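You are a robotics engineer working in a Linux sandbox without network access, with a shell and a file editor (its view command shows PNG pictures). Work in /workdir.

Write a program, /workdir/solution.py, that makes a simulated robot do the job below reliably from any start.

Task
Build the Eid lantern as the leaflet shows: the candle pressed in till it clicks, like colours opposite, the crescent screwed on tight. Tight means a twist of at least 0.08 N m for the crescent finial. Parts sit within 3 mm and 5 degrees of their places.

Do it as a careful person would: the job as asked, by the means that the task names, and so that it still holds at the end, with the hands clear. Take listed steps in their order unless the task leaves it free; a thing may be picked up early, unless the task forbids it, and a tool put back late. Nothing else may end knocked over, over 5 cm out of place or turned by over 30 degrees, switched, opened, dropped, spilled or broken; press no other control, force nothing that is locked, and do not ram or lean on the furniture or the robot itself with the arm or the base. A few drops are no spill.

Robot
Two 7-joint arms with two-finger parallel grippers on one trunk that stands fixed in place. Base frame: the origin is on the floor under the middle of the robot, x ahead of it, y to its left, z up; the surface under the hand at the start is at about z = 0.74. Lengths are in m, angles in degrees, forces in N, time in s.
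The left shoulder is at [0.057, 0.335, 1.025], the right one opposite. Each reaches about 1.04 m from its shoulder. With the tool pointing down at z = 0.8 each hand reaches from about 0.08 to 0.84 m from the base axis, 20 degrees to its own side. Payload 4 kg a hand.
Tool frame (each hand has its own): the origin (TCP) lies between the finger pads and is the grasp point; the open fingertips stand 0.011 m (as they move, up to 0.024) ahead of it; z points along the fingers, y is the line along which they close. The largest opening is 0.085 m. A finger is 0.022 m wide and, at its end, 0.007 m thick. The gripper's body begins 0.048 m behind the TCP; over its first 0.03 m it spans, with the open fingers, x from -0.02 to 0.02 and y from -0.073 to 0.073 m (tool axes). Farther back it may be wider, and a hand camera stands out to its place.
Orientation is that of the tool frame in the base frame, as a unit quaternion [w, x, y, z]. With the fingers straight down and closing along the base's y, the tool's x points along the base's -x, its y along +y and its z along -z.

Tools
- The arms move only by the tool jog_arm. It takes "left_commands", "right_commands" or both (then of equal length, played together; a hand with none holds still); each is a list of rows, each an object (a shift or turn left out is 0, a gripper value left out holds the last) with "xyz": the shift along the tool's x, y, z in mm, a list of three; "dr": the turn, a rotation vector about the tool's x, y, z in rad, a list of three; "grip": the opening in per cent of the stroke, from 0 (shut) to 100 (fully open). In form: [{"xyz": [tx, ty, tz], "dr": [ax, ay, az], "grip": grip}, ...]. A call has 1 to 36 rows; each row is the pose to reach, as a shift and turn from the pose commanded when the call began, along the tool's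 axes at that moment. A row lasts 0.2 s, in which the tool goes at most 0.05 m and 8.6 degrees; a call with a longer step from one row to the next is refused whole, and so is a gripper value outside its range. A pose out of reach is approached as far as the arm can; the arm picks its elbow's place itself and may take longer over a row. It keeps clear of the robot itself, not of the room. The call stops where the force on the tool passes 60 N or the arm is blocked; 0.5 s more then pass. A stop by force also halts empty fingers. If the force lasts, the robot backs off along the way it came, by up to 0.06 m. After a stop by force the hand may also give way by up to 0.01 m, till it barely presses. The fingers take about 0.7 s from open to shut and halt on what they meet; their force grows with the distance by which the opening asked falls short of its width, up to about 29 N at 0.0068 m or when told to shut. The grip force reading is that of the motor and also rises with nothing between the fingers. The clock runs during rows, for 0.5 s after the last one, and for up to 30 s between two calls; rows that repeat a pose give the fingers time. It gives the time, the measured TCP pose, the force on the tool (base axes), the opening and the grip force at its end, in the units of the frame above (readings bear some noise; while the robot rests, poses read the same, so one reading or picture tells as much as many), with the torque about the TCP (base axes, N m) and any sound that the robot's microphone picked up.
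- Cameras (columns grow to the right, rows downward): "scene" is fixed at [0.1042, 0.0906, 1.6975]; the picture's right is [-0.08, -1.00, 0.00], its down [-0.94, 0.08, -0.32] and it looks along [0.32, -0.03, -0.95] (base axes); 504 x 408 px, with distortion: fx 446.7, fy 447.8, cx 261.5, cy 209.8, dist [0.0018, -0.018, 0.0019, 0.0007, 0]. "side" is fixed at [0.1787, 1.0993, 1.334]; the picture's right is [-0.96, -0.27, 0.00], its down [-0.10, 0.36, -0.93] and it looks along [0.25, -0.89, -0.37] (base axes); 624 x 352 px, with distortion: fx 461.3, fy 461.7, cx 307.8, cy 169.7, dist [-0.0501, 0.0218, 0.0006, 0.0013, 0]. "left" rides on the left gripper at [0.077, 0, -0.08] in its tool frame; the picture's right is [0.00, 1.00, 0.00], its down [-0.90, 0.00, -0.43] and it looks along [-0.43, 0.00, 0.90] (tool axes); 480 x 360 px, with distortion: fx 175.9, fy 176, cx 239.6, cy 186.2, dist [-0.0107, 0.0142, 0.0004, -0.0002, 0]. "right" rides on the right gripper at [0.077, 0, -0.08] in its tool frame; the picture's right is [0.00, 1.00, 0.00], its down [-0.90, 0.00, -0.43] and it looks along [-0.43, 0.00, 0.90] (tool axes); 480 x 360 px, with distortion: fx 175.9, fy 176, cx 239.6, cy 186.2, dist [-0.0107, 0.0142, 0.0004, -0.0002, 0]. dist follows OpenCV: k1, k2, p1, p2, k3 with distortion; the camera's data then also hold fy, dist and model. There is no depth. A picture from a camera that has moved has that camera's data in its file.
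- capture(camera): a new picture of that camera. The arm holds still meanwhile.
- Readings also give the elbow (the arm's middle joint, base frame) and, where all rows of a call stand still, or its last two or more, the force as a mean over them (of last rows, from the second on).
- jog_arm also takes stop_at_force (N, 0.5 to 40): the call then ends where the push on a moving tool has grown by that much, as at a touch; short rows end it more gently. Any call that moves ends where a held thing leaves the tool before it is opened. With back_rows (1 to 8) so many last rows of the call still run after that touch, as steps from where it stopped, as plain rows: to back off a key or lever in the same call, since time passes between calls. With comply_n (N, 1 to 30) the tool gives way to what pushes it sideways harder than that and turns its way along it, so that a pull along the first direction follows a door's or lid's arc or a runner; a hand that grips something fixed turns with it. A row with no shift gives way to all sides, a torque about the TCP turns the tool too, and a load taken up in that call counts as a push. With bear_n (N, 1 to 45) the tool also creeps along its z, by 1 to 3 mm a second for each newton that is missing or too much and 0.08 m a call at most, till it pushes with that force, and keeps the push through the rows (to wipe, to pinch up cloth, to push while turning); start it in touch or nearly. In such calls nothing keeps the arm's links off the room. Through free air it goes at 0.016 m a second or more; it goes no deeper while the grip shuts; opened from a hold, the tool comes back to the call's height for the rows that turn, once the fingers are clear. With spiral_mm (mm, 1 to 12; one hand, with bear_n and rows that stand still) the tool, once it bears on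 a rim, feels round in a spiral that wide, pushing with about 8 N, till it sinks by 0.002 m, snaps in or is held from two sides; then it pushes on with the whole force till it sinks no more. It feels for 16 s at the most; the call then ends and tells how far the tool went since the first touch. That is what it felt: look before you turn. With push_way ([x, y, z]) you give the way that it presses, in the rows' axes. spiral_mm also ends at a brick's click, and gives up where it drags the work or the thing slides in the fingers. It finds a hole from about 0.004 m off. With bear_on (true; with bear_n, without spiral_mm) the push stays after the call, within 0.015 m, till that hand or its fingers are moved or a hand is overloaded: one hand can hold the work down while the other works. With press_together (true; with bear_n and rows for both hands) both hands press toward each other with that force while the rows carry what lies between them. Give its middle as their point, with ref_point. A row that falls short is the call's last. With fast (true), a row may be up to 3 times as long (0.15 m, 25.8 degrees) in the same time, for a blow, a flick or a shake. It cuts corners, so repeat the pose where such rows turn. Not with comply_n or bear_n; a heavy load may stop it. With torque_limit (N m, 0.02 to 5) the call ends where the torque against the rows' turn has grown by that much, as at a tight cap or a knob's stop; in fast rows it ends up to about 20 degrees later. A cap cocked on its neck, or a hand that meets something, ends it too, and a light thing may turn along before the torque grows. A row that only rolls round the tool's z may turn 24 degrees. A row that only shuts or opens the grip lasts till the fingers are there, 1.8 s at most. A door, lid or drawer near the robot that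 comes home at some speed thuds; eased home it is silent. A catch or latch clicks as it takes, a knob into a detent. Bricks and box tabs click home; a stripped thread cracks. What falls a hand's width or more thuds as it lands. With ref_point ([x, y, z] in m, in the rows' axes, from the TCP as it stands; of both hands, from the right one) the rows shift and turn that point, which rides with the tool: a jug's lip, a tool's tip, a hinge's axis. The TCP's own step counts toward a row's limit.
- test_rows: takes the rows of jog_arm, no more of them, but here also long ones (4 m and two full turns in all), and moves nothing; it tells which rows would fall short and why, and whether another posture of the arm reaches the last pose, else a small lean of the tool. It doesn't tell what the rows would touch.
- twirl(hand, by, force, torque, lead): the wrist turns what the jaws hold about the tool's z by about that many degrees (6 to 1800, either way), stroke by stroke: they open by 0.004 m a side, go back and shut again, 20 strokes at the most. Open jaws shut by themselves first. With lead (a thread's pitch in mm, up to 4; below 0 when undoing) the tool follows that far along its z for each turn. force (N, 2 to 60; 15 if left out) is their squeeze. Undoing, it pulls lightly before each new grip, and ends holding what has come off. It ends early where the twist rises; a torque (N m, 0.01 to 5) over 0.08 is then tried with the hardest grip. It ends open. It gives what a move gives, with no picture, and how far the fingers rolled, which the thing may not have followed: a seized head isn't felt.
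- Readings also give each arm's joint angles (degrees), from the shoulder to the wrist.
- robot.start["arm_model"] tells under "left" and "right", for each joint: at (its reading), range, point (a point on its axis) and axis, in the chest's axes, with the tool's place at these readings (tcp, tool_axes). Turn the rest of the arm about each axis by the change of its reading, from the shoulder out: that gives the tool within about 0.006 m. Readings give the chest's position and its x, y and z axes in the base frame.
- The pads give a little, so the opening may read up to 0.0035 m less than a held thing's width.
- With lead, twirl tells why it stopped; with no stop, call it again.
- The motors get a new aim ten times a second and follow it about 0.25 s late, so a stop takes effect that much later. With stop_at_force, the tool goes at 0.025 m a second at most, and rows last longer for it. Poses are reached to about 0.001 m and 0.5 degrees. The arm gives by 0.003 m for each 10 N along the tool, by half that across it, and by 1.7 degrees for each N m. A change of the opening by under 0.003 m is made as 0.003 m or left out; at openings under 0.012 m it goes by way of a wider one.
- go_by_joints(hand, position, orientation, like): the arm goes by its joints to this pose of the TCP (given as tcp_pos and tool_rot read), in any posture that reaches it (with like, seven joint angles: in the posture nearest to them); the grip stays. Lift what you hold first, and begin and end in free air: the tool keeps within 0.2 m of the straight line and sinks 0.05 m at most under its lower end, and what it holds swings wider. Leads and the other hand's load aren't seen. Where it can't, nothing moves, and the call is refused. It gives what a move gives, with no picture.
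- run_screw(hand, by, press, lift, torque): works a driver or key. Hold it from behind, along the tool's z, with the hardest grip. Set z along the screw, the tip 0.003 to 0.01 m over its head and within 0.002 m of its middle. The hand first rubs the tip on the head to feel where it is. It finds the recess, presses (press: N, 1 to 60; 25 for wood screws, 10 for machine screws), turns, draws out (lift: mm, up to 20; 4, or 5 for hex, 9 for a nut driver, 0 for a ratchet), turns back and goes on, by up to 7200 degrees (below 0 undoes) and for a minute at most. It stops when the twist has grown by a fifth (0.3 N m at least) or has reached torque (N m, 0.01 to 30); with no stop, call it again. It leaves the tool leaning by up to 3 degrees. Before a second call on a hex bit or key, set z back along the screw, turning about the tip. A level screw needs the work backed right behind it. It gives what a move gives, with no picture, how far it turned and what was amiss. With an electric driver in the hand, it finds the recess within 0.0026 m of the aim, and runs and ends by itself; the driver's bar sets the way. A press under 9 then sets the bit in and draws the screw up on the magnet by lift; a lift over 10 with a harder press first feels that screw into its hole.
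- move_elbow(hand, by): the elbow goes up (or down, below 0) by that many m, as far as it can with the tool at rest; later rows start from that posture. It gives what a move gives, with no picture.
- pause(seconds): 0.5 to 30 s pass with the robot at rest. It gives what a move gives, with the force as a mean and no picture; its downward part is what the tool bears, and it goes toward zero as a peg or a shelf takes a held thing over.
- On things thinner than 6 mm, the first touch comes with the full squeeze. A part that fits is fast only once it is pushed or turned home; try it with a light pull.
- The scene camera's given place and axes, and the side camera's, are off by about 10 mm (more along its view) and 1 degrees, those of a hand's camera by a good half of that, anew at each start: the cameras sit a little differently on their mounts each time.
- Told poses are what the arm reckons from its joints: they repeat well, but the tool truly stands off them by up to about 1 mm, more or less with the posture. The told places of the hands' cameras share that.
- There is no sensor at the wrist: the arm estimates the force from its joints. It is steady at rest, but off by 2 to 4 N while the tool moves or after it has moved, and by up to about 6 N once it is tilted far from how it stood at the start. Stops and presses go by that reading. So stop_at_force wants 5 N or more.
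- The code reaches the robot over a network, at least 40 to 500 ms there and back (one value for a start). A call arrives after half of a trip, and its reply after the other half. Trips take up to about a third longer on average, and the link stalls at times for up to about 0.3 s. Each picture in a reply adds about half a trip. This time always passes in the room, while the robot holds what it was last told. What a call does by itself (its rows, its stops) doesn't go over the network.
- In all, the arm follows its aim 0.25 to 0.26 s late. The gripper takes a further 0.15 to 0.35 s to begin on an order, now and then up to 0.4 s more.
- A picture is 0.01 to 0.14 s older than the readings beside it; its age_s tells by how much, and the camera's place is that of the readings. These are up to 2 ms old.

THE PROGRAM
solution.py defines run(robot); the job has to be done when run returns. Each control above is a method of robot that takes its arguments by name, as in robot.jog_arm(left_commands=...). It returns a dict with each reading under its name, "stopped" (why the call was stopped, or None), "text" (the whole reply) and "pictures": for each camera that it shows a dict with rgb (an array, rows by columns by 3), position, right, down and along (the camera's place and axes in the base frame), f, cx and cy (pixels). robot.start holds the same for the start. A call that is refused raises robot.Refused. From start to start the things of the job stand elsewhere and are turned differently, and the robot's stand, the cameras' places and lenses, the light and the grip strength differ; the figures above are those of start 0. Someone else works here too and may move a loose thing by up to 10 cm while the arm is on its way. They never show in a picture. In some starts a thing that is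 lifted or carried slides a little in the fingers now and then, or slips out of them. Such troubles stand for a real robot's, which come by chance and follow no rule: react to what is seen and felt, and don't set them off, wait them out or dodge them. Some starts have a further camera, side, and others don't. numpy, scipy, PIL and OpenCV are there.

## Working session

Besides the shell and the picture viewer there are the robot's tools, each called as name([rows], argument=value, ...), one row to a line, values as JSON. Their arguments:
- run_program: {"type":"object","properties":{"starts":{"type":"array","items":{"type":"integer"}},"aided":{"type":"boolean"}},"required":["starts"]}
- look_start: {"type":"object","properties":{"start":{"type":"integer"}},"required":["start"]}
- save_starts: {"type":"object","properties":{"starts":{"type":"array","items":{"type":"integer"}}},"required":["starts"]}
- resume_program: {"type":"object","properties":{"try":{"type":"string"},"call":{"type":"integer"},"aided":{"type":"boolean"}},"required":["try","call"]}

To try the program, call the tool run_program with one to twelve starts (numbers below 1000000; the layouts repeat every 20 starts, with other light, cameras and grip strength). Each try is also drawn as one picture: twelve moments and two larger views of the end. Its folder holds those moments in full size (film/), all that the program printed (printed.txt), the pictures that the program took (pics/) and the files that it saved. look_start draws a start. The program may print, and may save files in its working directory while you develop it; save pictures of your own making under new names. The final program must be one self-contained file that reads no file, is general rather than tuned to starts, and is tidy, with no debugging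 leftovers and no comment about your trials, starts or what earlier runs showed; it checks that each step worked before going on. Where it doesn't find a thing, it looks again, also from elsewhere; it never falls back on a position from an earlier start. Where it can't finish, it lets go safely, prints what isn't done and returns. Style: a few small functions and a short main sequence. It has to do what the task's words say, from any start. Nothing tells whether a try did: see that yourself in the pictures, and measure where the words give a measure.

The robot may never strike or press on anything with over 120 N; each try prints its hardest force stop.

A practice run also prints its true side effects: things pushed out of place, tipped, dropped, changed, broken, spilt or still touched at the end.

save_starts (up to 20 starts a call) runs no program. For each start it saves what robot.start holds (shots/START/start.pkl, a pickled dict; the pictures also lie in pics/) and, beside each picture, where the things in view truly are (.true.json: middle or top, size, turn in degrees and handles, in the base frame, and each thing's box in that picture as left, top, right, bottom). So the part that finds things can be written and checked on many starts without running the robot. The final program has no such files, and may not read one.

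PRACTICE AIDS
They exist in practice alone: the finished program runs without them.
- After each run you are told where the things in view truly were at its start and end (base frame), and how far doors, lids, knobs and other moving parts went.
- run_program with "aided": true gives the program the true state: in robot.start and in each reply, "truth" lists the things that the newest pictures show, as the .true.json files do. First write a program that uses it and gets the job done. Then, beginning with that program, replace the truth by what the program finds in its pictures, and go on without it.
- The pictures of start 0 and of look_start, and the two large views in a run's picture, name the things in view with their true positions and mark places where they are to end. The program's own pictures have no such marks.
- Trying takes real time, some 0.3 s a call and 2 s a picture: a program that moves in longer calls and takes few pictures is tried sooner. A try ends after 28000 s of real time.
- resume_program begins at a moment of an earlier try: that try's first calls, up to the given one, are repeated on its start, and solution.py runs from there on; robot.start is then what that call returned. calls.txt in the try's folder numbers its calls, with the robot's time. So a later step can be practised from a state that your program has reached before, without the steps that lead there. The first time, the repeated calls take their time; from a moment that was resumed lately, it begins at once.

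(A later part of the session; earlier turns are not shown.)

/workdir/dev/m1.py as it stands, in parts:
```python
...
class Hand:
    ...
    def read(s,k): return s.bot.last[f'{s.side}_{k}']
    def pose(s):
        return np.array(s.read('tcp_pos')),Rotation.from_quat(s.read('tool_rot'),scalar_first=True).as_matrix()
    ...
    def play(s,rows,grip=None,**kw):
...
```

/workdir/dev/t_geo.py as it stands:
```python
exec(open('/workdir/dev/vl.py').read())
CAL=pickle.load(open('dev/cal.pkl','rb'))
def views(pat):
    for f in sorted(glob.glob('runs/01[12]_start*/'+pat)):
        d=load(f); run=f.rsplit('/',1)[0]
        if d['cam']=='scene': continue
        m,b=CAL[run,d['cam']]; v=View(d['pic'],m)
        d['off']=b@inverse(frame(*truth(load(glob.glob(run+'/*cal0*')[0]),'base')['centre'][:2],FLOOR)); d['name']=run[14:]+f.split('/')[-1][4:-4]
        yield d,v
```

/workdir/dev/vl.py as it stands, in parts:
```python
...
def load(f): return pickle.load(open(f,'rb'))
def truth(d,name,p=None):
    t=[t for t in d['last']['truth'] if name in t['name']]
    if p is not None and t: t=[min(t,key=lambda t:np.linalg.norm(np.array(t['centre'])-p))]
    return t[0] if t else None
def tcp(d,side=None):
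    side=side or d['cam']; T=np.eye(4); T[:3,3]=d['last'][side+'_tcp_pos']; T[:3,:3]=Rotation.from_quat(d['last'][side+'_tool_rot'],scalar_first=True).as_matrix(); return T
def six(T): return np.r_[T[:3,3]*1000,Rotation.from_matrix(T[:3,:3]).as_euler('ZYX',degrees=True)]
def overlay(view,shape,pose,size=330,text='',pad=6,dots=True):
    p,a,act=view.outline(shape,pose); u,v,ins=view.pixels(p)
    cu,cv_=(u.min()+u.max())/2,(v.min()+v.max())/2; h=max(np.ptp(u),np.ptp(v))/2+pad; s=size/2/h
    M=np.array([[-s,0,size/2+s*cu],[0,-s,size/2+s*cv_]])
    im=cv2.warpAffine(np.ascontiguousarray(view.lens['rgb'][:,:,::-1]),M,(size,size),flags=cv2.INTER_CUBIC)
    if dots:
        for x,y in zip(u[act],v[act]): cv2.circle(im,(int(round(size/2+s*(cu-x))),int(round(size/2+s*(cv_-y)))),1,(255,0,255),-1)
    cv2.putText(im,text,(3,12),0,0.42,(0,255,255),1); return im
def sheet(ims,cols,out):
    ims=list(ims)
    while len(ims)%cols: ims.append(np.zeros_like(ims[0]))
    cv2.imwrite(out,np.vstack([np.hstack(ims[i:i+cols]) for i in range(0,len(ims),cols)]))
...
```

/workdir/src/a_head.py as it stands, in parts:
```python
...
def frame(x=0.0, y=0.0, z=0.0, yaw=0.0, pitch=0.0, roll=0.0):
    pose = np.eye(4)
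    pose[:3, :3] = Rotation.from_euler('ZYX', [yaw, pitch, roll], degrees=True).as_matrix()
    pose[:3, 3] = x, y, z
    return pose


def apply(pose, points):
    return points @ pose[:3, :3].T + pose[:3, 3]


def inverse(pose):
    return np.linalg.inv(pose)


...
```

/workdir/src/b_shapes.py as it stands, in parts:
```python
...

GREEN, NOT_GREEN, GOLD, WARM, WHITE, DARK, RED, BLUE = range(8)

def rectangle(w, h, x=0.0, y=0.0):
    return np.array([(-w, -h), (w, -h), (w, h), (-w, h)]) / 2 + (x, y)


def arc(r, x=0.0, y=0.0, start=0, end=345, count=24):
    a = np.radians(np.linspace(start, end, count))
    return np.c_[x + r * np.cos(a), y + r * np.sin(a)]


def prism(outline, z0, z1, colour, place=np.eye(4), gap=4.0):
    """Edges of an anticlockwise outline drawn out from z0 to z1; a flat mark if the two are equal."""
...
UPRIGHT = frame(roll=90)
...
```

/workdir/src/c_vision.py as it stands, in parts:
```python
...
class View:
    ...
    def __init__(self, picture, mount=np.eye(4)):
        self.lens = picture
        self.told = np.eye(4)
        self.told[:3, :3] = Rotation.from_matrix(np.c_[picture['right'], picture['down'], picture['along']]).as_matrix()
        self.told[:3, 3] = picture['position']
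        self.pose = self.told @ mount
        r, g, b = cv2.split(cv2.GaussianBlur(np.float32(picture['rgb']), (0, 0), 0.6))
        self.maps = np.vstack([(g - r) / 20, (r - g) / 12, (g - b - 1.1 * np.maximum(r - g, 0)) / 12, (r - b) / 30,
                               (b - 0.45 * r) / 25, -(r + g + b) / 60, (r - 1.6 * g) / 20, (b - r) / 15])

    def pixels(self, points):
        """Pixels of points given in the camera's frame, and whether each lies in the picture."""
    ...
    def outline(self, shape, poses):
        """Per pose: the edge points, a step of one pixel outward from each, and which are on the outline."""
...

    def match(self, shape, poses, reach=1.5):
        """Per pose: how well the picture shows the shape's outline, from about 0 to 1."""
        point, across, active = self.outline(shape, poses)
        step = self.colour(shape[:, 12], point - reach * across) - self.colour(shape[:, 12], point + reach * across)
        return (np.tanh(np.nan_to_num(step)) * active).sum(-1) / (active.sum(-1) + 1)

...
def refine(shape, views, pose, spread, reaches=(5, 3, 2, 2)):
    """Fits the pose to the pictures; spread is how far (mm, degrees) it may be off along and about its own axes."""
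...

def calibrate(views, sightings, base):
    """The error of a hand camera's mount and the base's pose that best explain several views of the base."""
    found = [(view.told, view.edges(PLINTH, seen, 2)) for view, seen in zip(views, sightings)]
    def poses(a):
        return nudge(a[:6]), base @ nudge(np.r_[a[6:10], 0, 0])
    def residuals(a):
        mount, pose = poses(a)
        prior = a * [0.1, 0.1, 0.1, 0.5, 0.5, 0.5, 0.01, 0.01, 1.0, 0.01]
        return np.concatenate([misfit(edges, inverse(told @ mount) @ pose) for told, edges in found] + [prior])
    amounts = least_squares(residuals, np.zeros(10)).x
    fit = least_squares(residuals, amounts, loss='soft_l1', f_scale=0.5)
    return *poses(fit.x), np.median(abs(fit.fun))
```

View /workdir/v/a.png

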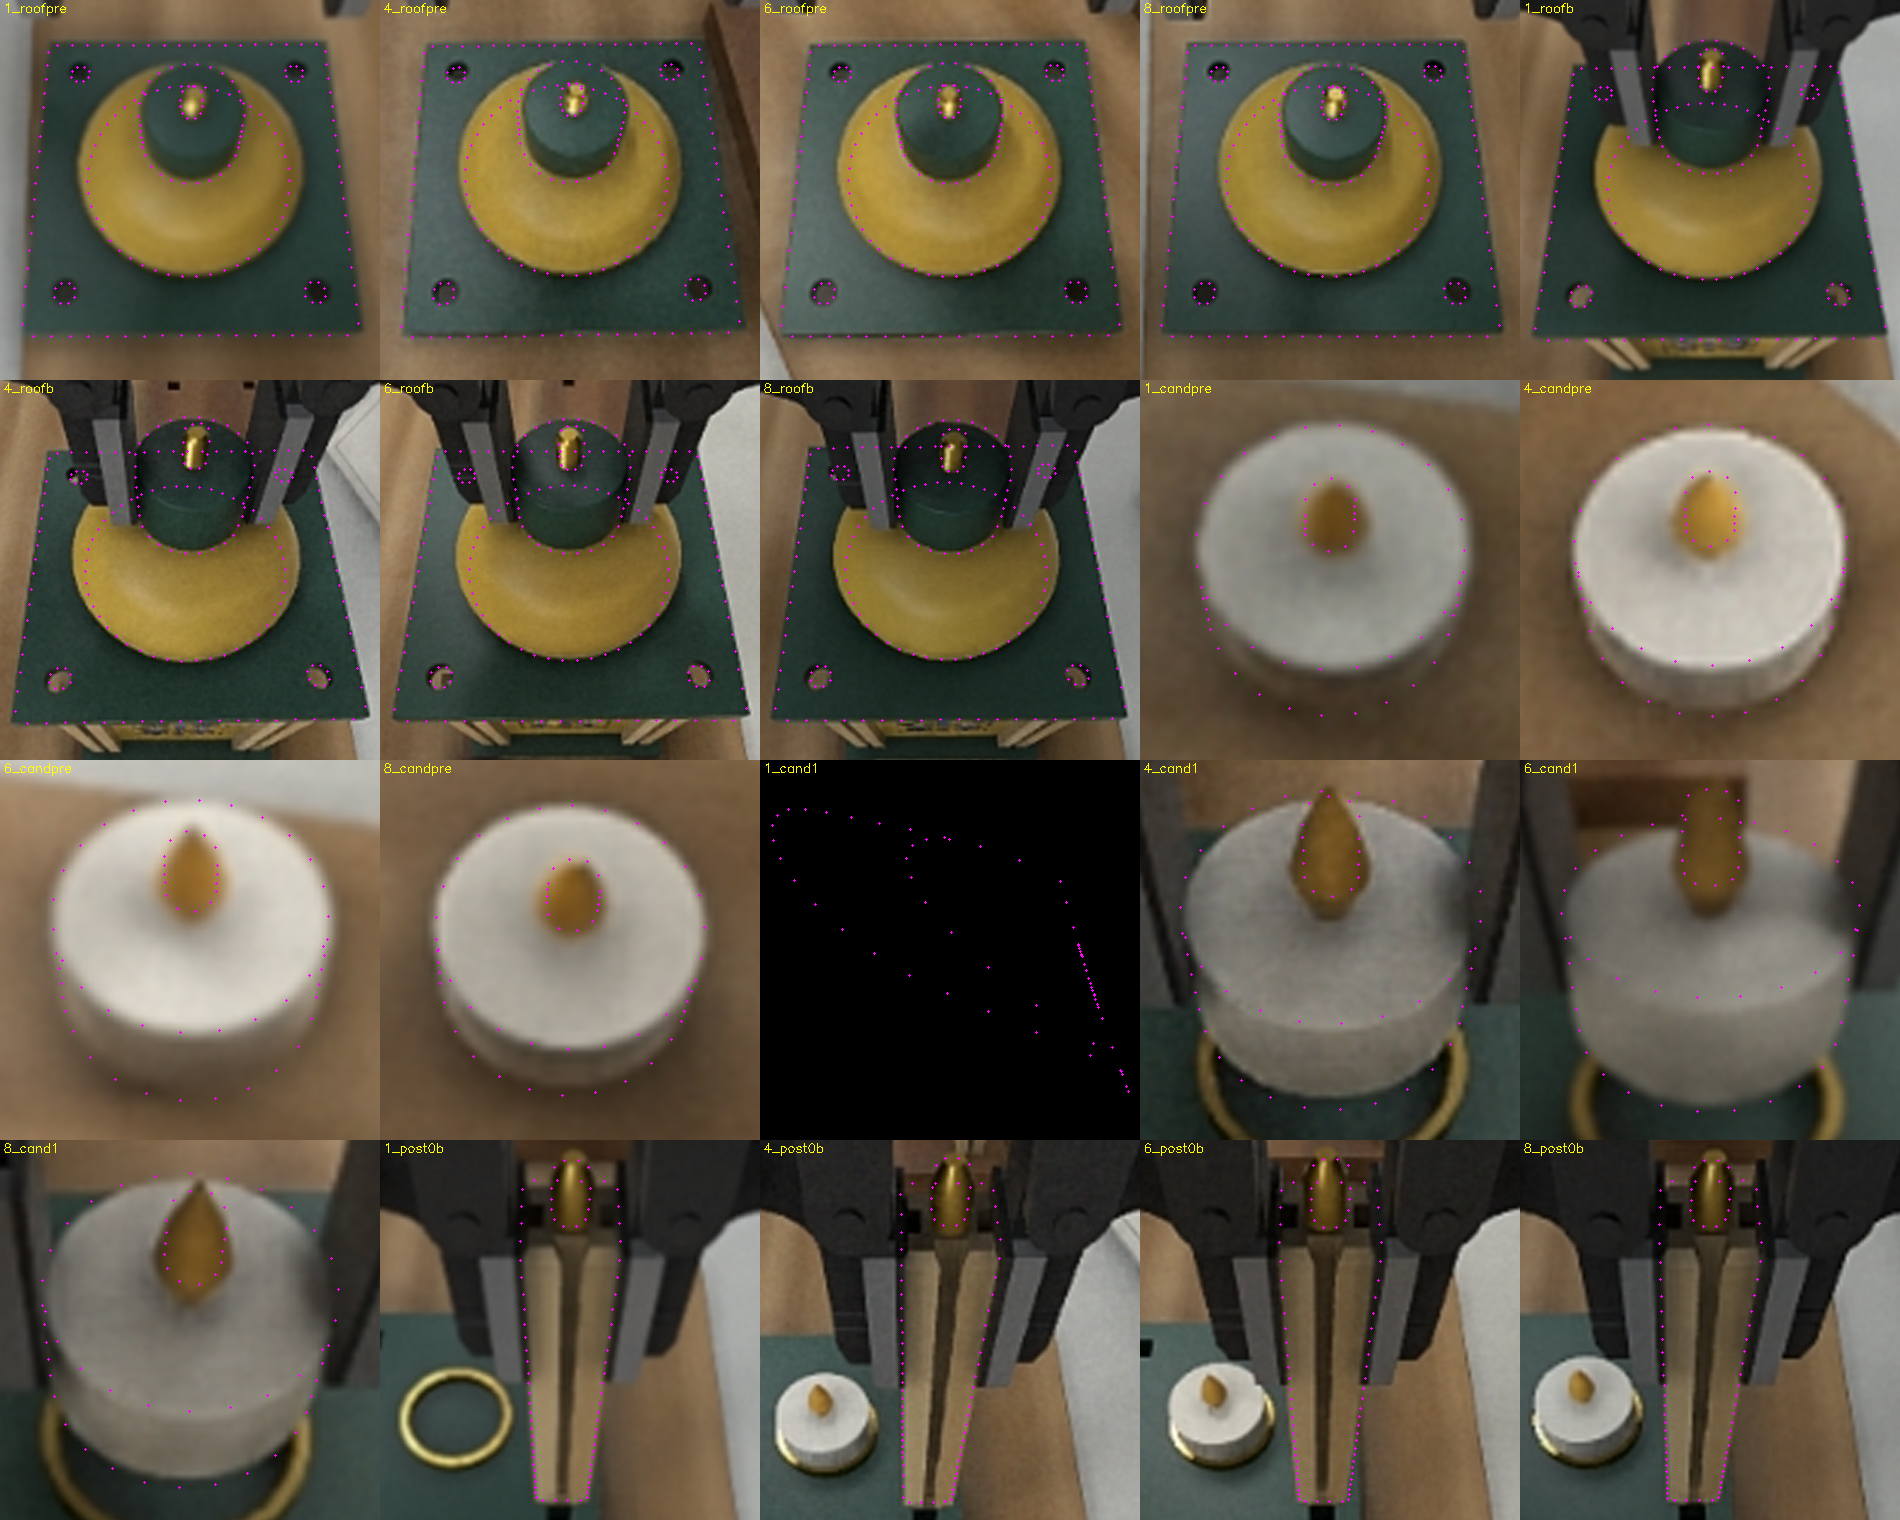

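```bash
cd /workdir; cat > dev/t2.py <<'E'
exec(open('/workdir/dev/t_geo.py').read())
def tune(make,p,data,spread,steps,rounds=3):
    p=dict(p)
    for r in range(rounds):
        s=make(**p); P=[refine(s,[v],T,spread,(3,2,2))[0] for d,v,T in data]
        for k,st in steps.items():
            vals=p[k]+st*np.arange(-4,5)/(1+r)
            sc=[np.mean([v.match(s_,T,0.9)*v.outline(s_,T)[2].sum()/v.outline(s,T)[2].sum() for (d,v,_),T in zip(data,P)]) for s_ in [make(**{**p,k:x}) for x in vals]]
            p[k]=round(float(vals[np.argmax(sc)]),2)
        print(p,round(max(sc),3))
    e=np.array([six(inverse(T)@Q) for (d,v,T),Q in zip(data,P)]); print('mean',e.mean(0),'sd',e.std(0))
    return make(**p),P
def gather(pats,name,pose):
    out=[]
    for pat in pats:
        for d,v in views(pat):
            t=truth(d,name,tcp(d)[:3,3]-[0,0,0.04])
            if t and np.linalg.norm(v.pose[:3,3]-t['centre'])<0.32 and v.pixels(apply(inverse(v.pose),np.array(t['centre'])))[2]: out.append((d,v,d['off']@pose(t)))
    return out
ims=[]
def roof(w,h,hr,dr,dz,kr,k0): return np.vstack([prism(rectangle(w,w),0,h,GREEN,gap=6),*[prism(arc(hr,41*i,41*j,0,315,8),h,h,NOT_GREEN) for i,j in CORNERS],prism(arc(dr),dz,dz,WARM),prism(arc(kr),k0,56,GREEN)])
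def candle(r,h,fr,f0,f1): return np.vstack([prism(arc(r),0,h,WHITE),prism(arc(r),h,h,WHITE),prism(arc(fr,0,0,0,315,8),f0,f1,WARM,gap=2)])
def finial(r,h,ro,zo,ri,zi,t):
    D=zi-zo; y=(ro*ro-ri*ri+D*D)/(2*D); x=np.sqrt(max(ro*ro-y*y,1)); a=np.degrees(np.arctan2(y,x)); b=np.degrees(np.arctan2(y-D,x))
    o=np.vstack([arc(ro,0,zo,180-a,360+a,15),arc(ri,0,zi,360+b,180-b,11)[1:-1]])
    return np.vstack([prism(arc(r),0,h,GOLD,gap=3),prism(o,-t/2,t/2,GOLD,UPRIGHT)])
w=sys.argv[1]
if w=='roof':
    data=gather(['*roofpre*','*rooflook*','*s00[47]*','*s009*'],'roof',lambda t:frame(*t['centre'][:2],0.746,t['yaw']))
    s,P=tune(roof,dict(w=108,h=4,hr=3.75,dr=38,dz=12,kr=15,k0=36),data,[2,2,0,2,0,0],dict(w=.4,h=.5,hr=.2,dr=.4,dz=1,kr=.3,k0=1))
if w=='candle':
    data=gather(['*candpre*','*candlook*','*s017*'],'candle',lambda t:frame(*t['centre'][:2],0.746,t['yaw']))
    s,P=tune(candle,dict(r=19,h=19.5,fr=4.3,f0=24,f1=31),data,[2,2,0,0,0,0],dict(r=.2,h=.5,fr=.2,f0=.7,f1=.7))
if w=='finial':
    data=gather(['*finlook*','*cal?*'],'finial',lambda t:frame(*t['centre'][:2],t['centre'][2],t['yaw'],0,90)@frame(z=-0.019))
    s,P=tune(finial,dict(r=13,h=15,ro=14,zo=31,ri=11.5,zi=36,t=4),data,[2,0,2,0,4,0],dict(r=.2,h=.4,ro=.3,zo=.4,ri=.3,zi=.4,t=.4))
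print(len(data))
k=np.linspace(0,len(data)-1,12).astype(int)
sheet([overlay(data[i][1],s,P[i],300,data[i][0]['name']+' %.2f'%data[i][1].match(s,P[i])) for i in k],6,f'v/{w}.png')
E
for w in roof candle finial; do python dev/t2.py $w; done; python -c "
import cv2,numpy as np
cv2.imwrite('v/a.png',np.vstack([cv2.imread(f'v/{w}.png') for w in ('roof','candle','finial')]))"
```

```text
{'w': 108.4, 'h': 4.5, 'hr': 3.75, 'dr': 38.8, 'dz': 14.0, 'kr': 14.4, 'k0': 32.0} 0.8
{'w': 108.2, 'h': 4.5, 'hr': 3.75, 'dr': 38.4, 'dz': 15.0, 'kr': 14.25, 'k0': 32.5} 0.702
{'w': 108.07, 'h': 4.67, 'hr': 3.75, 'dr': 38.4, 'dz': 15.33, 'kr': 14.25, 'k0': 32.83} 0.703
mean [-0.05 -0.07  0.    0.07  0.    0.  ] sd [0.57 0.62 0.   0.3  0.   0.  ]
33
{'r': 18.8, 'h': 19.5, 'fr': 4.1, 'f0': 22.6, 'f1': 33.1} 0.922
{'r': 18.8, 'h': 19.5, 'fr': 4.0, 'f0': 22.6, 'f1': 32.75} 0.88
{'r': 18.8, 'h': 19.5, 'fr': 3.93, 'f0': 22.6, 'f1': 32.75} 0.88
mean [-0.07 -0.12  0.    0.    0.    0.  ] sd [0.42 0.23 0.   0.   0.   0.  ]
27Traceback (most recent call last):
  File "/workdir/dev/t2.py", line 35, in <module>
    data=gather(['*finlook*','*cal?*'],'finial',lambda t:frame(*t['centre'][:2],t['centre'][2],t['yaw'],0,90)@frame(z=-0.019))
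  File "/workdir/dev/t2.py", line 16, in gather
    for d,v in views(pat):
               ~~~~~^^^^^
  File "<string>", line 5, in views
  File "<string>", line 4, in load
_pickle.UnpicklingError: could not find MARK
[ WARN:0@0.064] global loadsave.cpp:275 findDecoder imread_('v/finial.png'): can't open/read file: check file path/integrity
Traceback (most recent call last):
  File "<string>", line 3, in <module>
    cv2.imwrite('v/a.png',np.vstack([cv2.imread(f'v/{w}.png') for w in ('roof','candle','finial')]))
                          ~~~~~~~~~^^^^^^^^^^^^^^^^^^^^^^^^^^^^^^^^^^^^^^^^^^^^^^^^^^^^^^^^^^^^^^^^
ValueError: all the input arrays must have same number of dimensions, but the array at index 0 has 3 dimension(s) and the array at index 2 has 2 dimension(s)
```

View /workdir/v/a.png

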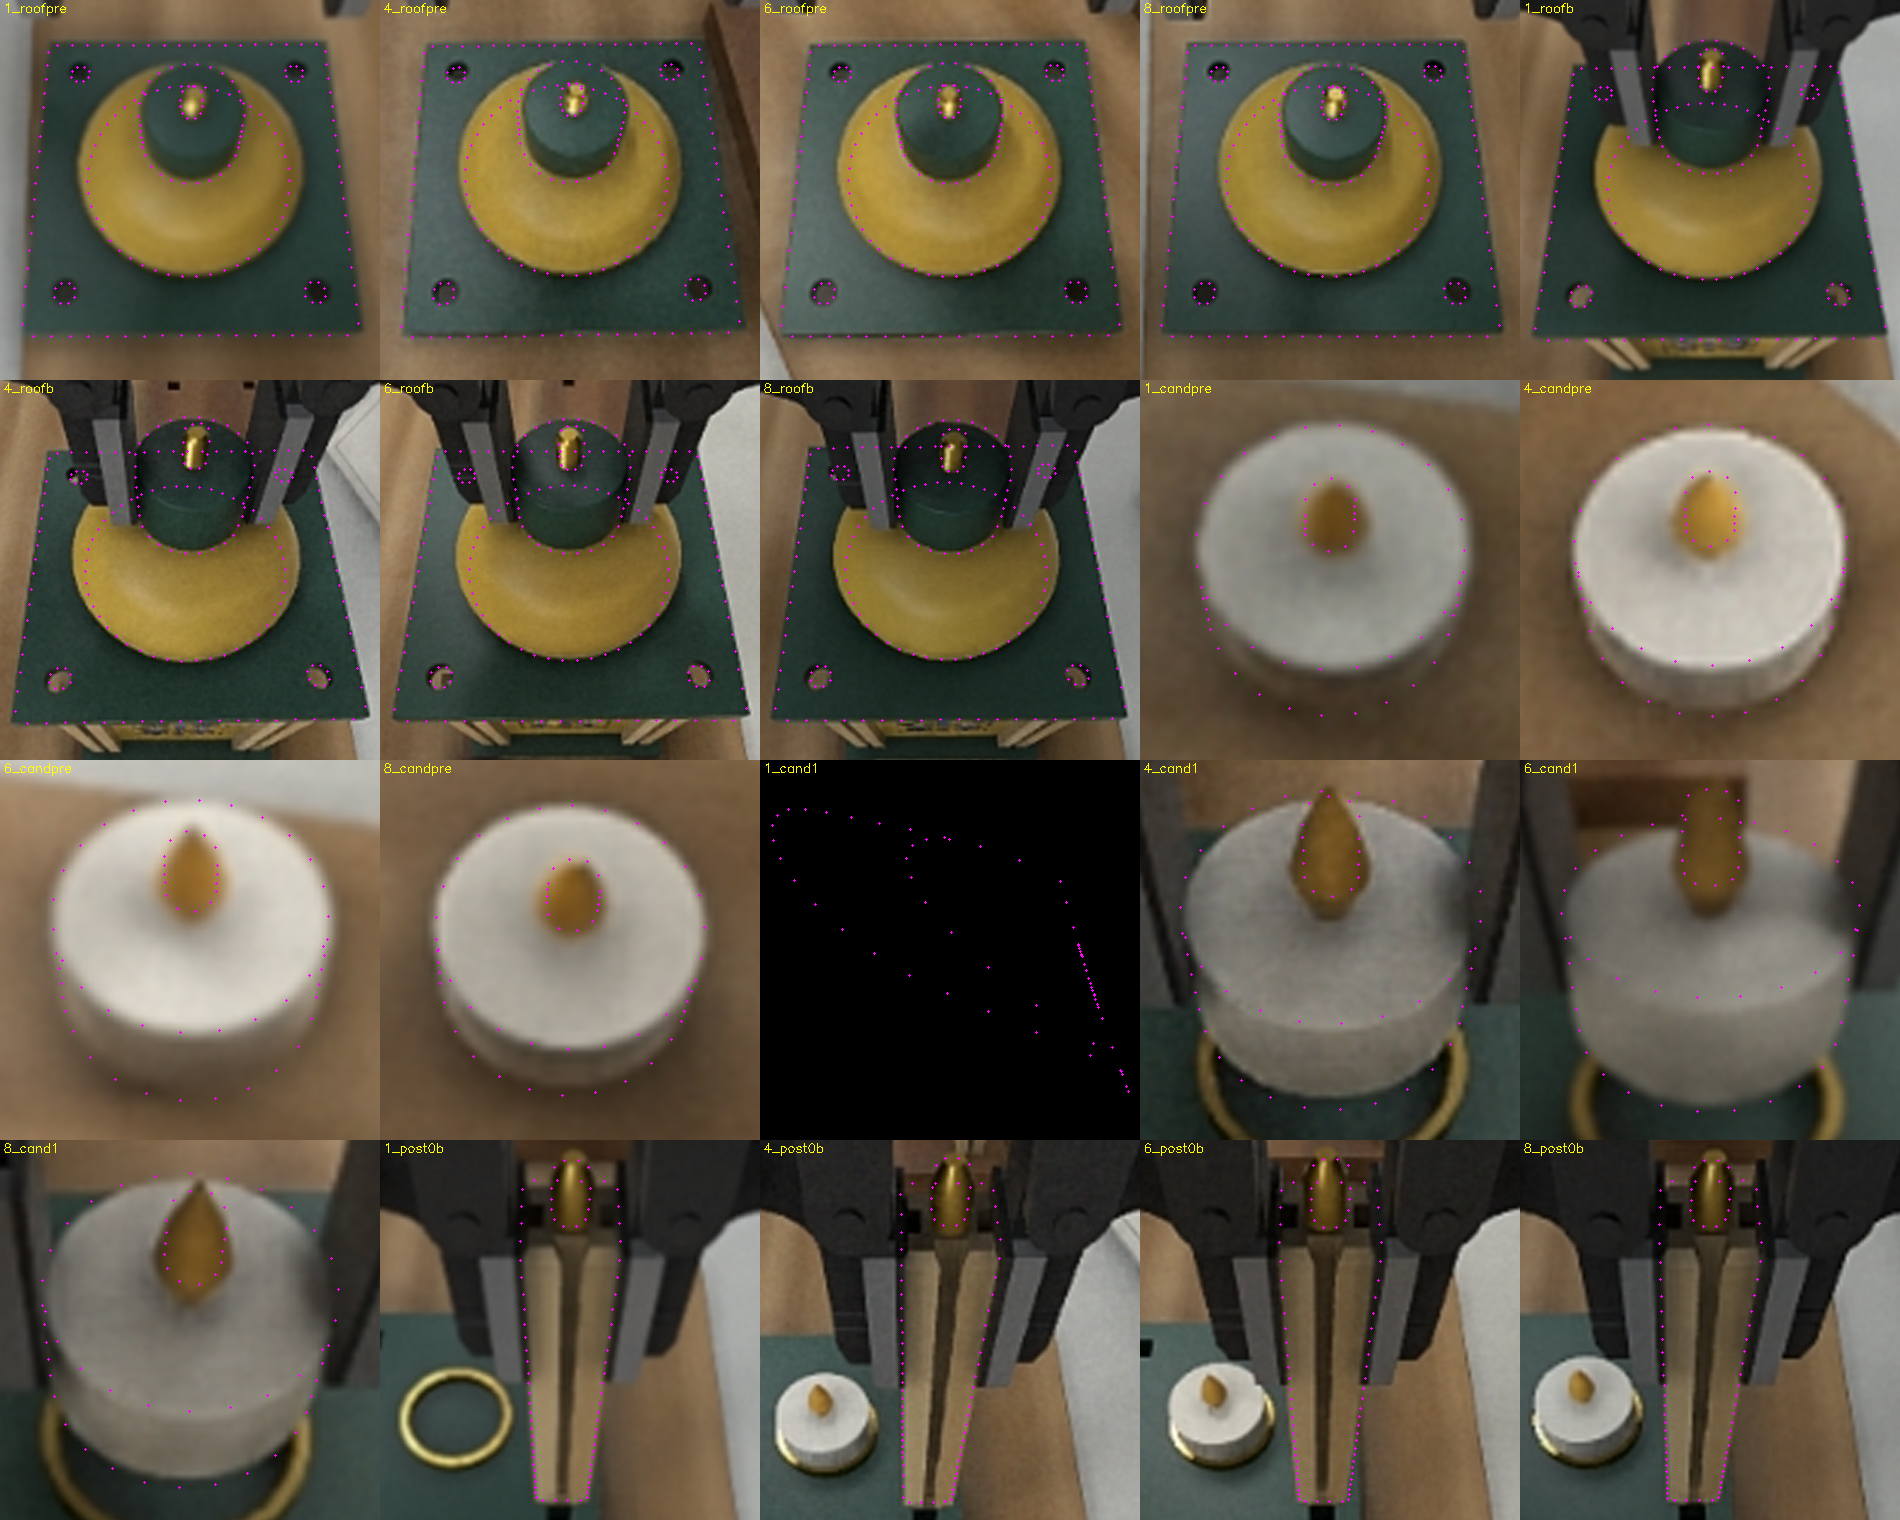

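```bash
cd /workdir; sed -i "s/'\*cal?\*'/'*cal?.pkl'/" dev/t2.py; python dev/t2.py finial
```

```text
{'r': 12.2, 'h': 14.6, 'ro': 13.4, 'zo': 30.6, 'ri': 11.5, 'zi': 36.8, 't': 3.6} 0.509
{'r': 11.8, 'h': 14.6, 'ro': 13.4, 'zo': 30.6, 'ri': 11.65, 'zi': 37.4, 't': 3.2} 0.56
{'r': 11.53, 'h': 14.6, 'ro': 13.3, 'zo': 30.87, 'ri': 11.85, 'zi': 37.67, 't': 3.6} 0.577
mean [ 0.37 -0.    0.31  0.   -0.72  0.  ] sd [1.5  0.   0.7  0.   2.45 0.  ]
81
```

View /workdir/v/finial.png

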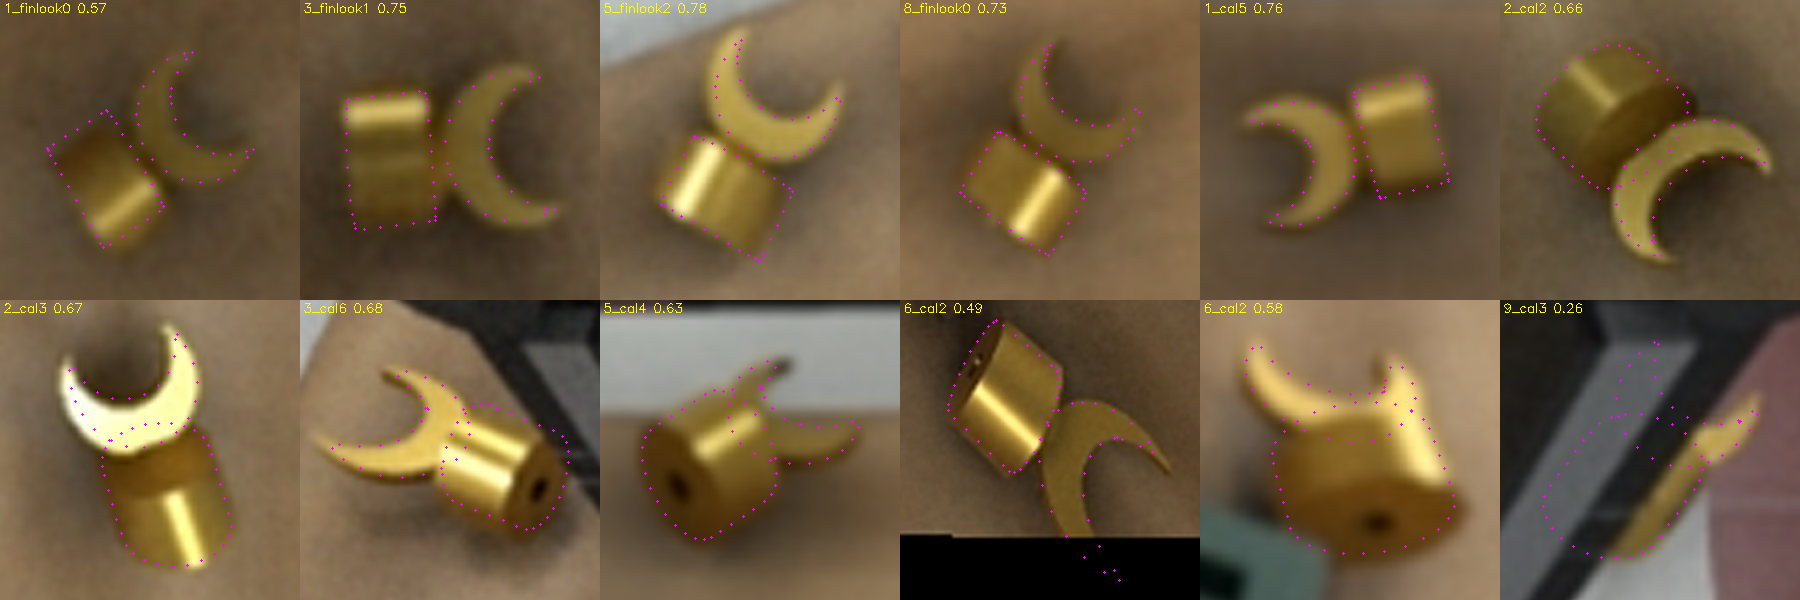

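```bash
cd /workdir; python - <<'E'
s=open('src/c_vision.py').read()
s=s.replace("""(g - b - 1.1 * np.maximum(r - g, 0)) / 12, (r - b) / 30,
                               (b - 0.45 * r) / 25, -(r + g + b) / 60, (r - 1.6 * g) / 20, (b - r) / 15])""","""np.maximum(g - 1.4 * b, -3) / 14, (r - b) / 30,
                               (b - 0.45 * r) / 25, -(r + g + b) / 60, (r - 1.6 * g) / 20, (b - r) / 15,
                               (g - b - 1.1 * np.maximum(r - g, 0)) / 10])""")
open('src/c_vision.py','w').write(s)
s=open('src/b_shapes.py').read()
s=s.replace("RED, BLUE = range(8)","RED, BLUE, STRAW = range(9)")
open('src/b_shapes.py','w').write(s)
E
python dev/t2.py finial
```

```text
{'r': 12.2, 'h': 14.6, 'ro': 13.4, 'zo': 30.6, 'ri': 11.2, 'zi': 36.8, 't': 3.6} 0.624
{'r': 12.0, 'h': 14.6, 'ro': 13.7, 'zo': 30.4, 'ri': 11.2, 'zi': 37.4, 't': 3.2} 0.645
{'r': 11.93, 'h': 14.6, 'ro': 13.7, 'zo': 30.53, 'ri': 11.3, 'zi': 37.53, 't': 3.07} 0.646
mean [ 0.35 -0.    0.32  0.   -0.1   0.  ] sd [0.49 0.   0.45 0.   0.96 0.  ]
81
```

View /workdir/v/finial.png

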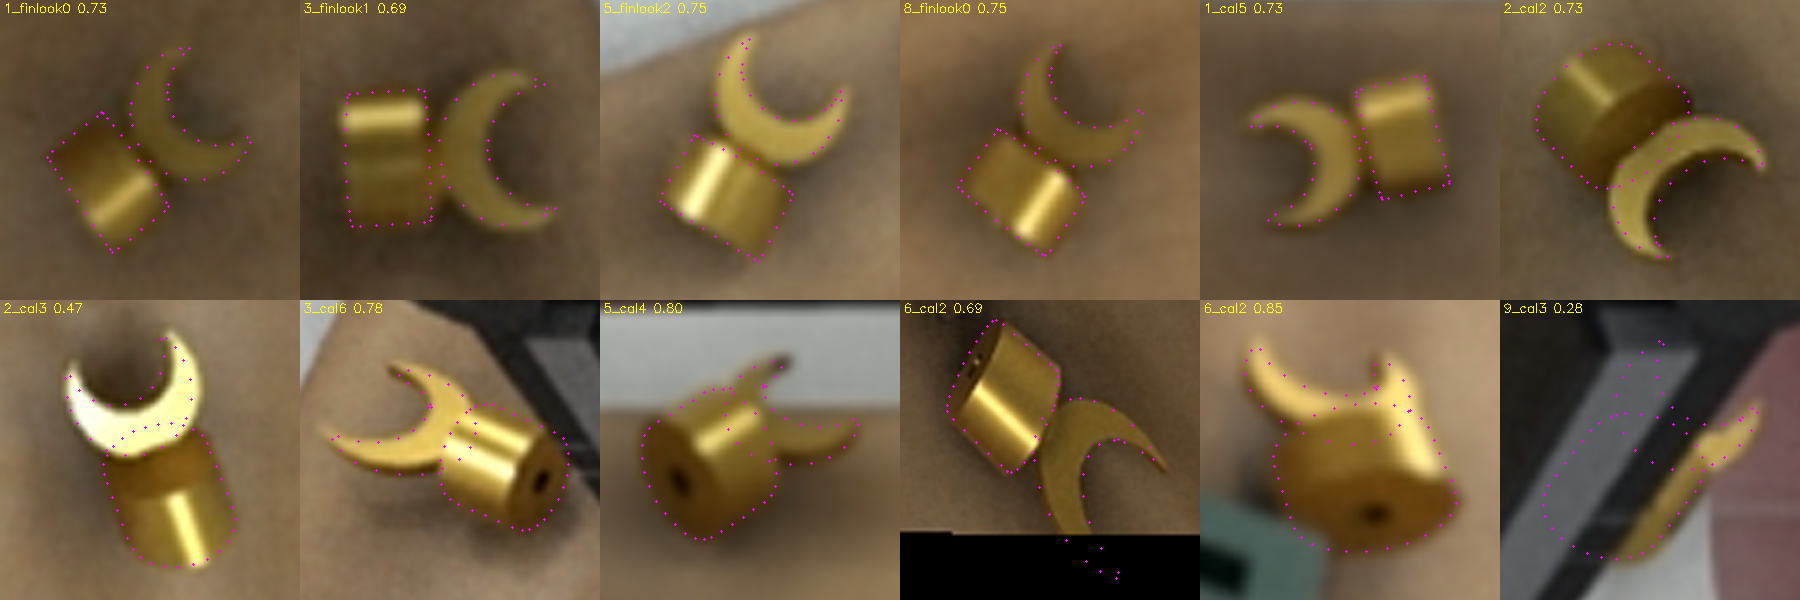

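```bash
cd /workdir; cat >> src/b_shapes.py <<'E'
CANDLE = np.vstack([prism(arc(18.8), 0, 19.5, WHITE), prism(arc(18.8), 19.5, 19.5, WHITE),
                    prism(arc(4, end=330, count=12), 22.6, 32.8, WARM, gap=2)])
ROOF = np.vstack([prism(rectangle(108, 108), 0, 4.5, GREEN, gap=6), prism(arc(38.4), 15, 15, WARM),
                  prism(arc(14.5), 34, 56, GREEN),
                  *[prism(arc(3.75, 41 * i, 41 * j, 0, 315, 8), 4.5, 4.5, NOT_GREEN) for i, j in CORNERS]])
CRESCENT = np.vstack([arc(13.8, 0, 30.8, 145, 395, 15), arc(11.3, 0, 37.7, 346, 194, 9)])
FINIAL = np.vstack([prism(arc(12.4), 0, 14.8, GOLD, gap=3), prism(CRESCENT, -1.6, 1.6, GOLD, UPRIGHT)])
E
python - <<'E'
s=open('/workdir/src/c_vision.py').read()
s=s.replace('''    def match(self, shape, poses, reach=1.5):
        """Per pose: how well the picture shows the shape's outline, from about 0 to 1."""
        point, across, active = self.outline(shape, poses)
''','''    def match(self, shape, poses, slack=0.0):
        """Per pose: how well the picture shows the shape's outline, give or take slack, from about 0 to 1."""
        point, across, active = self.outline(shape, poses)
        reach = np.maximum(1.5, slack * self.lens['f'] / np.maximum(point[..., 2:], 0.05))
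''')
s=s.replace('''def calibrate(''','''def search(part, view, spots):
    """The part's likeliest pose and its match, over all the ways it can rest on these spots."""
    found = []
    for rests in part.rests:
        colour, point = part.telltale
        telltale = view.colour(colour, apply(inverse(view.pose), spots + apply(rests, point)[:, None]))
        ways, places = np.nonzero(telltale > 0.6)
        poses = rests[ways]
        poses[:, :3, 3] += spots[places]
        for shape, keep in ((part.shape[::7], 600), (part.shape, 60)):
            scores = [view.match(shape, poses[k:k + 500], 0.004) for k in range(0, len(poses), 500)]
            poses = poses[np.argsort(-np.concatenate(scores + [[]]))[:keep]]
        for _ in range(3):
            if len(poses):
                found.append(refine(part.shape, [view], poses[0], ON_SUPPORT))
                poses = poses[np.linalg.norm(poses[:, :3, 3] - poses[0, :3, 3], axis=1) > 0.012]
    return max(found, key=lambda f: f[1], default=(None, 0.0))


def calibrate(''')
open('/workdir/src/c_vision.py','w').write(s)
E
sed -n '/^def nudge/,/^def search/p' src/c_vision.py
```

```text
def nudge(amounts):
    return frame(*amounts[:3] / 1000, *amounts[3:])


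def refine(shape, views, pose, spread, reaches=(5, 3, 2, 2)):
    """Fits the pose to the pictures; spread is how far (mm, degrees) it may be off along and about its own axes."""
    spread, amounts = np.array(spread, float), np.zeros(6)
    for reach in reaches:
        found = [(inverse(view.pose), view.edges(shape, pose @ nudge(amounts * spread), reach)) for view in views]
        def residuals(a):
            moved = pose @ nudge(a * spread)
            return np.concatenate([misfit(edges, camera @ moved) for camera, edges in found] + [0.4 * a])
        amounts = least_squares(residuals, amounts, loss='cauchy', f_scale=0.2 * reach, max_nfev=25).x
    pose = pose @ nudge(amounts * spread)
    return pose, np.mean([view.match(shape, pose) for view in views])


def search(part, view, spots):
```

```bash
cd /workdir; python - <<'E'
s=open('/workdir/src/c_vision.py').read()
a=s.index('def search('); b=s.index('def calibrate(')
s=s[:a]+'''def play(pose, lift=0.0, tilt=0.0):
    """The spread of a thing at rest: free to shift and turn on its support, and by so much to rise and tilt."""
    vertical = abs(pose[2, :3]) > 0.7
    return np.r_[np.where(vertical, lift, 6), np.where(vertical, 8, tilt)[::-1]]


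def search(part, view, spots):
    """The part's likeliest pose and its match, over all the ways it can rest on these spots."""
    colour, point = part.telltale
    telltale = view.colour(colour, apply(inverse(view.pose), spots + (part.rests @ np.r_[point, 1])[:, None, :3]))
    ways, places = np.nonzero(telltale > 0.6)
    poses, found = part.rests[ways], []
    poses[:, :3, 3] += spots[places]
    for shape, keep in ((part.shape[::7], 1000), (part.shape, 100)):
        scores = [view.match(shape, poses[k:k + 500], 0.003) for k in range(0, len(poses), 500)]
        poses = poses[np.argsort(-np.concatenate(scores + [[]]))[:keep]]
    while len(poses) and len(found) < 4:
        found.append(refine(part.shape, [view], poses[0], play(poses[0])))
        poses = poses[abs(poses - poses[0])[:, :3].max(1) @ [0.01, 0.01, 0.02, 1] > 0.012]
    return max(found, key=lambda f: f[1], default=(None, 0.0))


'''+s[b:]
open('/workdir/src/c_vision.py','w').write(s)
E
cat > dev/t3.py <<'E'
exec(open('/workdir/dev/t_geo.py').read())
Part=namedtuple('Part','shape telltale rests')
def turns(pose,step,end=360): return np.array([frame(yaw=y)@pose for y in np.arange(0,end,step)])
P={'candle':Part(CANDLE,(WARM,(0,0,0.027)),turns(frame(),360)),
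   'roof':Part(ROOF,(GOLD,(0.028,0,0.02)),turns(frame(),7.5,90)),
   'finial':Part(FINIAL,(GOLD,(0,0,0.007)),np.vstack([turns(frame(z=0.013,roll=90)@frame(z=-0.015),15),turns(frame(),22.5,180)]))}
w=sys.argv[1]; ims=[]; res=[]
for pat in sys.argv[2:]:
  for d,v in views(pat):
    run=d['name'].split('_')[0]; f=glob.glob(f'runs/01[12]_start{run}/s001*')[0]; b=truth(load(f),'base')['centre']
    g=np.mgrid[0.18:b[0]+0.14:0.004,b[1]-0.42:b[1]+0.42:0.004].reshape(2,-1).T
    z=np.where((abs(g-[b[0]-0.04,b[1]])<[0.155,0.34]).all(1),BOARD,TABLE)
    t0=time.time(); T,sc=search(P[w],v,np.c_[g,z]); t=truth(d,w)
    c=apply(inverse(d['off'])@T,np.array([0,0,{'candle':0.0185,'roof':0.0325,'finial':0.019}[w]])) if T is not None else np.zeros(3)
    e=np.linalg.norm(c-t['centre'])*1000 if t else 999
    res.append((e,sc,time.time()-t0))
    if (e>3 and sc>0.35) or (e<3 and sc<0.5) or (3<e<999 and 'cal' not in pat):
        print(d['name'],'err %.1f score %.2f'%(e,sc),c)
        if T is not None: ims.append(overlay(v,P[w].shape,T,200,d['name']+' %.2f'%sc))
r=np.array(res); ok=r[:,0]<3; print(len(r),'ok',ok.sum(),'true scores',np.percentile(r[ok,1],[0,10,50]),'false',np.sort(r[~ok,1])[-5:],'err',np.percentile(r[ok,0],[50,90]),'time',r[:,2].mean(),r[:,2].max())
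if ims: sheet(ims[:27],9,f'v/{w}.png')
E
python dev/t3.py candle '*cal?.pkl' '*survey*' '*candlook*' '*candpre*'; python dev/t3.py roof '*cal[025].pkl' '*survey*' '*rooflook*' '*roofpre*';  python dev/t3.py finial '*cal[05].pkl' '*survey*' '*finlook*' '*stud*'
```

```text
1_cal0 err 363.8 score 0.55 [0.27 0.08 0.76]
1_cal1 err 284.8 score 0.42 [ 0.54 -0.34  0.76]
1_cal2 err 396.4 score 0.48 [0.28 0.11 0.76]
1_cal4 err 0.6 score 0.43 [ 0.26 -0.28  0.76]
1_cal2 err 1.4 score 0.49 [ 0.26 -0.28  0.76]
1_cal3 err 0.7 score 0.39 [ 0.26 -0.28  0.76]
1_cal6 err 304.4 score 0.47 [ 0.54 -0.39  0.76]
2_cal0 err 270.6 score 0.36 [ 0.56 -0.24  0.76]
2_cal1 err 292.5 score 0.37 [ 0.6  -0.3   0.76]
2_cal4 err 621.5 score 0.61 [0.22 0.28 0.76]
2_cal0 err 267.7 score 0.35 [ 0.56 -0.24  0.77]
2_cal2 err 6.1 score 0.39 [ 0.31 -0.33  0.77]
2_cal6 err 288.4 score 0.46 [ 0.59 -0.29  0.76]
3_cal1 err 182.0 score 0.36 [ 0.64 -0.19  0.76]
3_cal4 err 221.4 score 0.39 [ 0.32 -0.04  0.76]
3_cal2 err 4.8 score 0.58 [ 0.46 -0.21  0.77]
3_cal4 err 210.4 score 0.38 [ 0.33 -0.04  0.77]
3_cal6 err 3.1 score 0.61 [ 0.46 -0.21  0.77]
4_cal0 err 568.4 score 0.52 [0.38 0.33 0.76]
4_cal0 err 566.9 score 0.50 [0.38 0.33 0.77]
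4_cal1 err 252.3 score 0.42 [ 0.59 -0.19  0.76]
4_cal2 err 4.4 score 0.38 [ 0.35 -0.24  0.77]
4_cal3 err 2.2 score 0.49 [ 0.35 -0.24  0.77]
4_cal5 err 3.2 score 0.64 [ 0.35 -0.24  0.77]
4_cal6 err 247.3 score 0.46 [ 0.59 -0.19  0.76]
5_cal1 err 174.6 score 0.37 [ 0.64 -0.34  0.76]
5_cal2 err 426.1 score 0.49 [0.39 0.14 0.76]
5_cal1 err 172.9 score 0.38 [ 0.64 -0.34  0.76]
6_cal0 err 480.0 score 0.49 [0.34 0.2  0.76]
6_cal2 err 516.4 score 0.41 [0.35 0.24 0.76]
6_cal3 err 477.1 score 0.40 [0.31 0.2  0.76]
6_cal6 err 513.6 score 0.52 [0.34 0.23 0.76]
6_cal0 err 479.7 score 0.52 [0.34 0.2  0.76]
6_cal1 err 283.8 score 0.35 [ 0.59 -0.24  0.76]
6_cal2 err 4.5 score 0.39 [ 0.31 -0.27  0.76]
6_cal6 err 283.9 score 0.52 [ 0.59 -0.24  0.76]
2_cal0 err 0.5 score 0.29 [0.29 0.2  0.78]
2_cal2 err 3.0 score 0.56 [0.29 0.2  0.78]
2_cal0 err 1.6 score 0.28 [0.29 0.2  0.78]
3_cal0 err 1.7 score 0.46 [0.4  0.3  0.78]
4_cal2 err 2.7 score 0.46 [0.39 0.3  0.78]
2_cal0 err 6.4 score 0.56 [0.34 0.02 0.76]
2_cal5 err 14.7 score 0.60 [0.33 0.03 0.76]
2_cal0 err 396.5 score 0.62 [ 0.58 -0.3   0.75]
3_cal0 err 432.7 score 0.60 [ 0.63 -0.2   0.75]
3_cal0 err 431.3 score 0.56 [ 0.63 -0.2   0.75]
5_cal0 err 404.3 score 0.56 [ 0.65 -0.35  0.75]
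5_cal5 err 8.6 score 0.76 [ 0.35 -0.08  0.76]
5_cal0 err 392.6 score 0.59 [ 0.6  -0.38  0.76]
5_cal5 err 10.0 score 0.78 [ 0.35 -0.09  0.77]Traceback (most recent call last):
  File "/workdir/dev/t3.py", line 10, in <module>
    run=d['name'].split('_')[0]; f=glob.glob(f'runs/01[12]_start{run}/s001*')[0]; b=truth(load(f),'base')['centre']
                                                                                    ~~~~~~~~~~~~~~~~~~~~~^^^^^^^^^^
TypeError: 'NoneType' object is not subscriptable
Traceback (most recent call last):
  File "/workdir/dev/t3.py", line 10, in <module>
    run=d['name'].split('_')[0]; f=glob.glob(f'runs/01[12]_start{run}/s001*')[0]; b=truth(load(f),'base')['centre']
                                                                                    ~~~~~~~~~~~~~~~~~~~~~^^^^^^^^^^
TypeError: 'NoneType' object is not subscriptable
Traceback (most recent call last):
  File "/workdir/dev/t3.py", line 10, in <module>
    run=d['name'].split('_')[0]; f=glob.glob(f'runs/01[12]_start{run}/s001*')[0]; b=truth(load(f),'base')['centre']
                                                                                    ~~~~~~~~~~~~~~~~~~~~~^^^^^^^^^^
TypeError: 'NoneType' object is not subscriptable
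```

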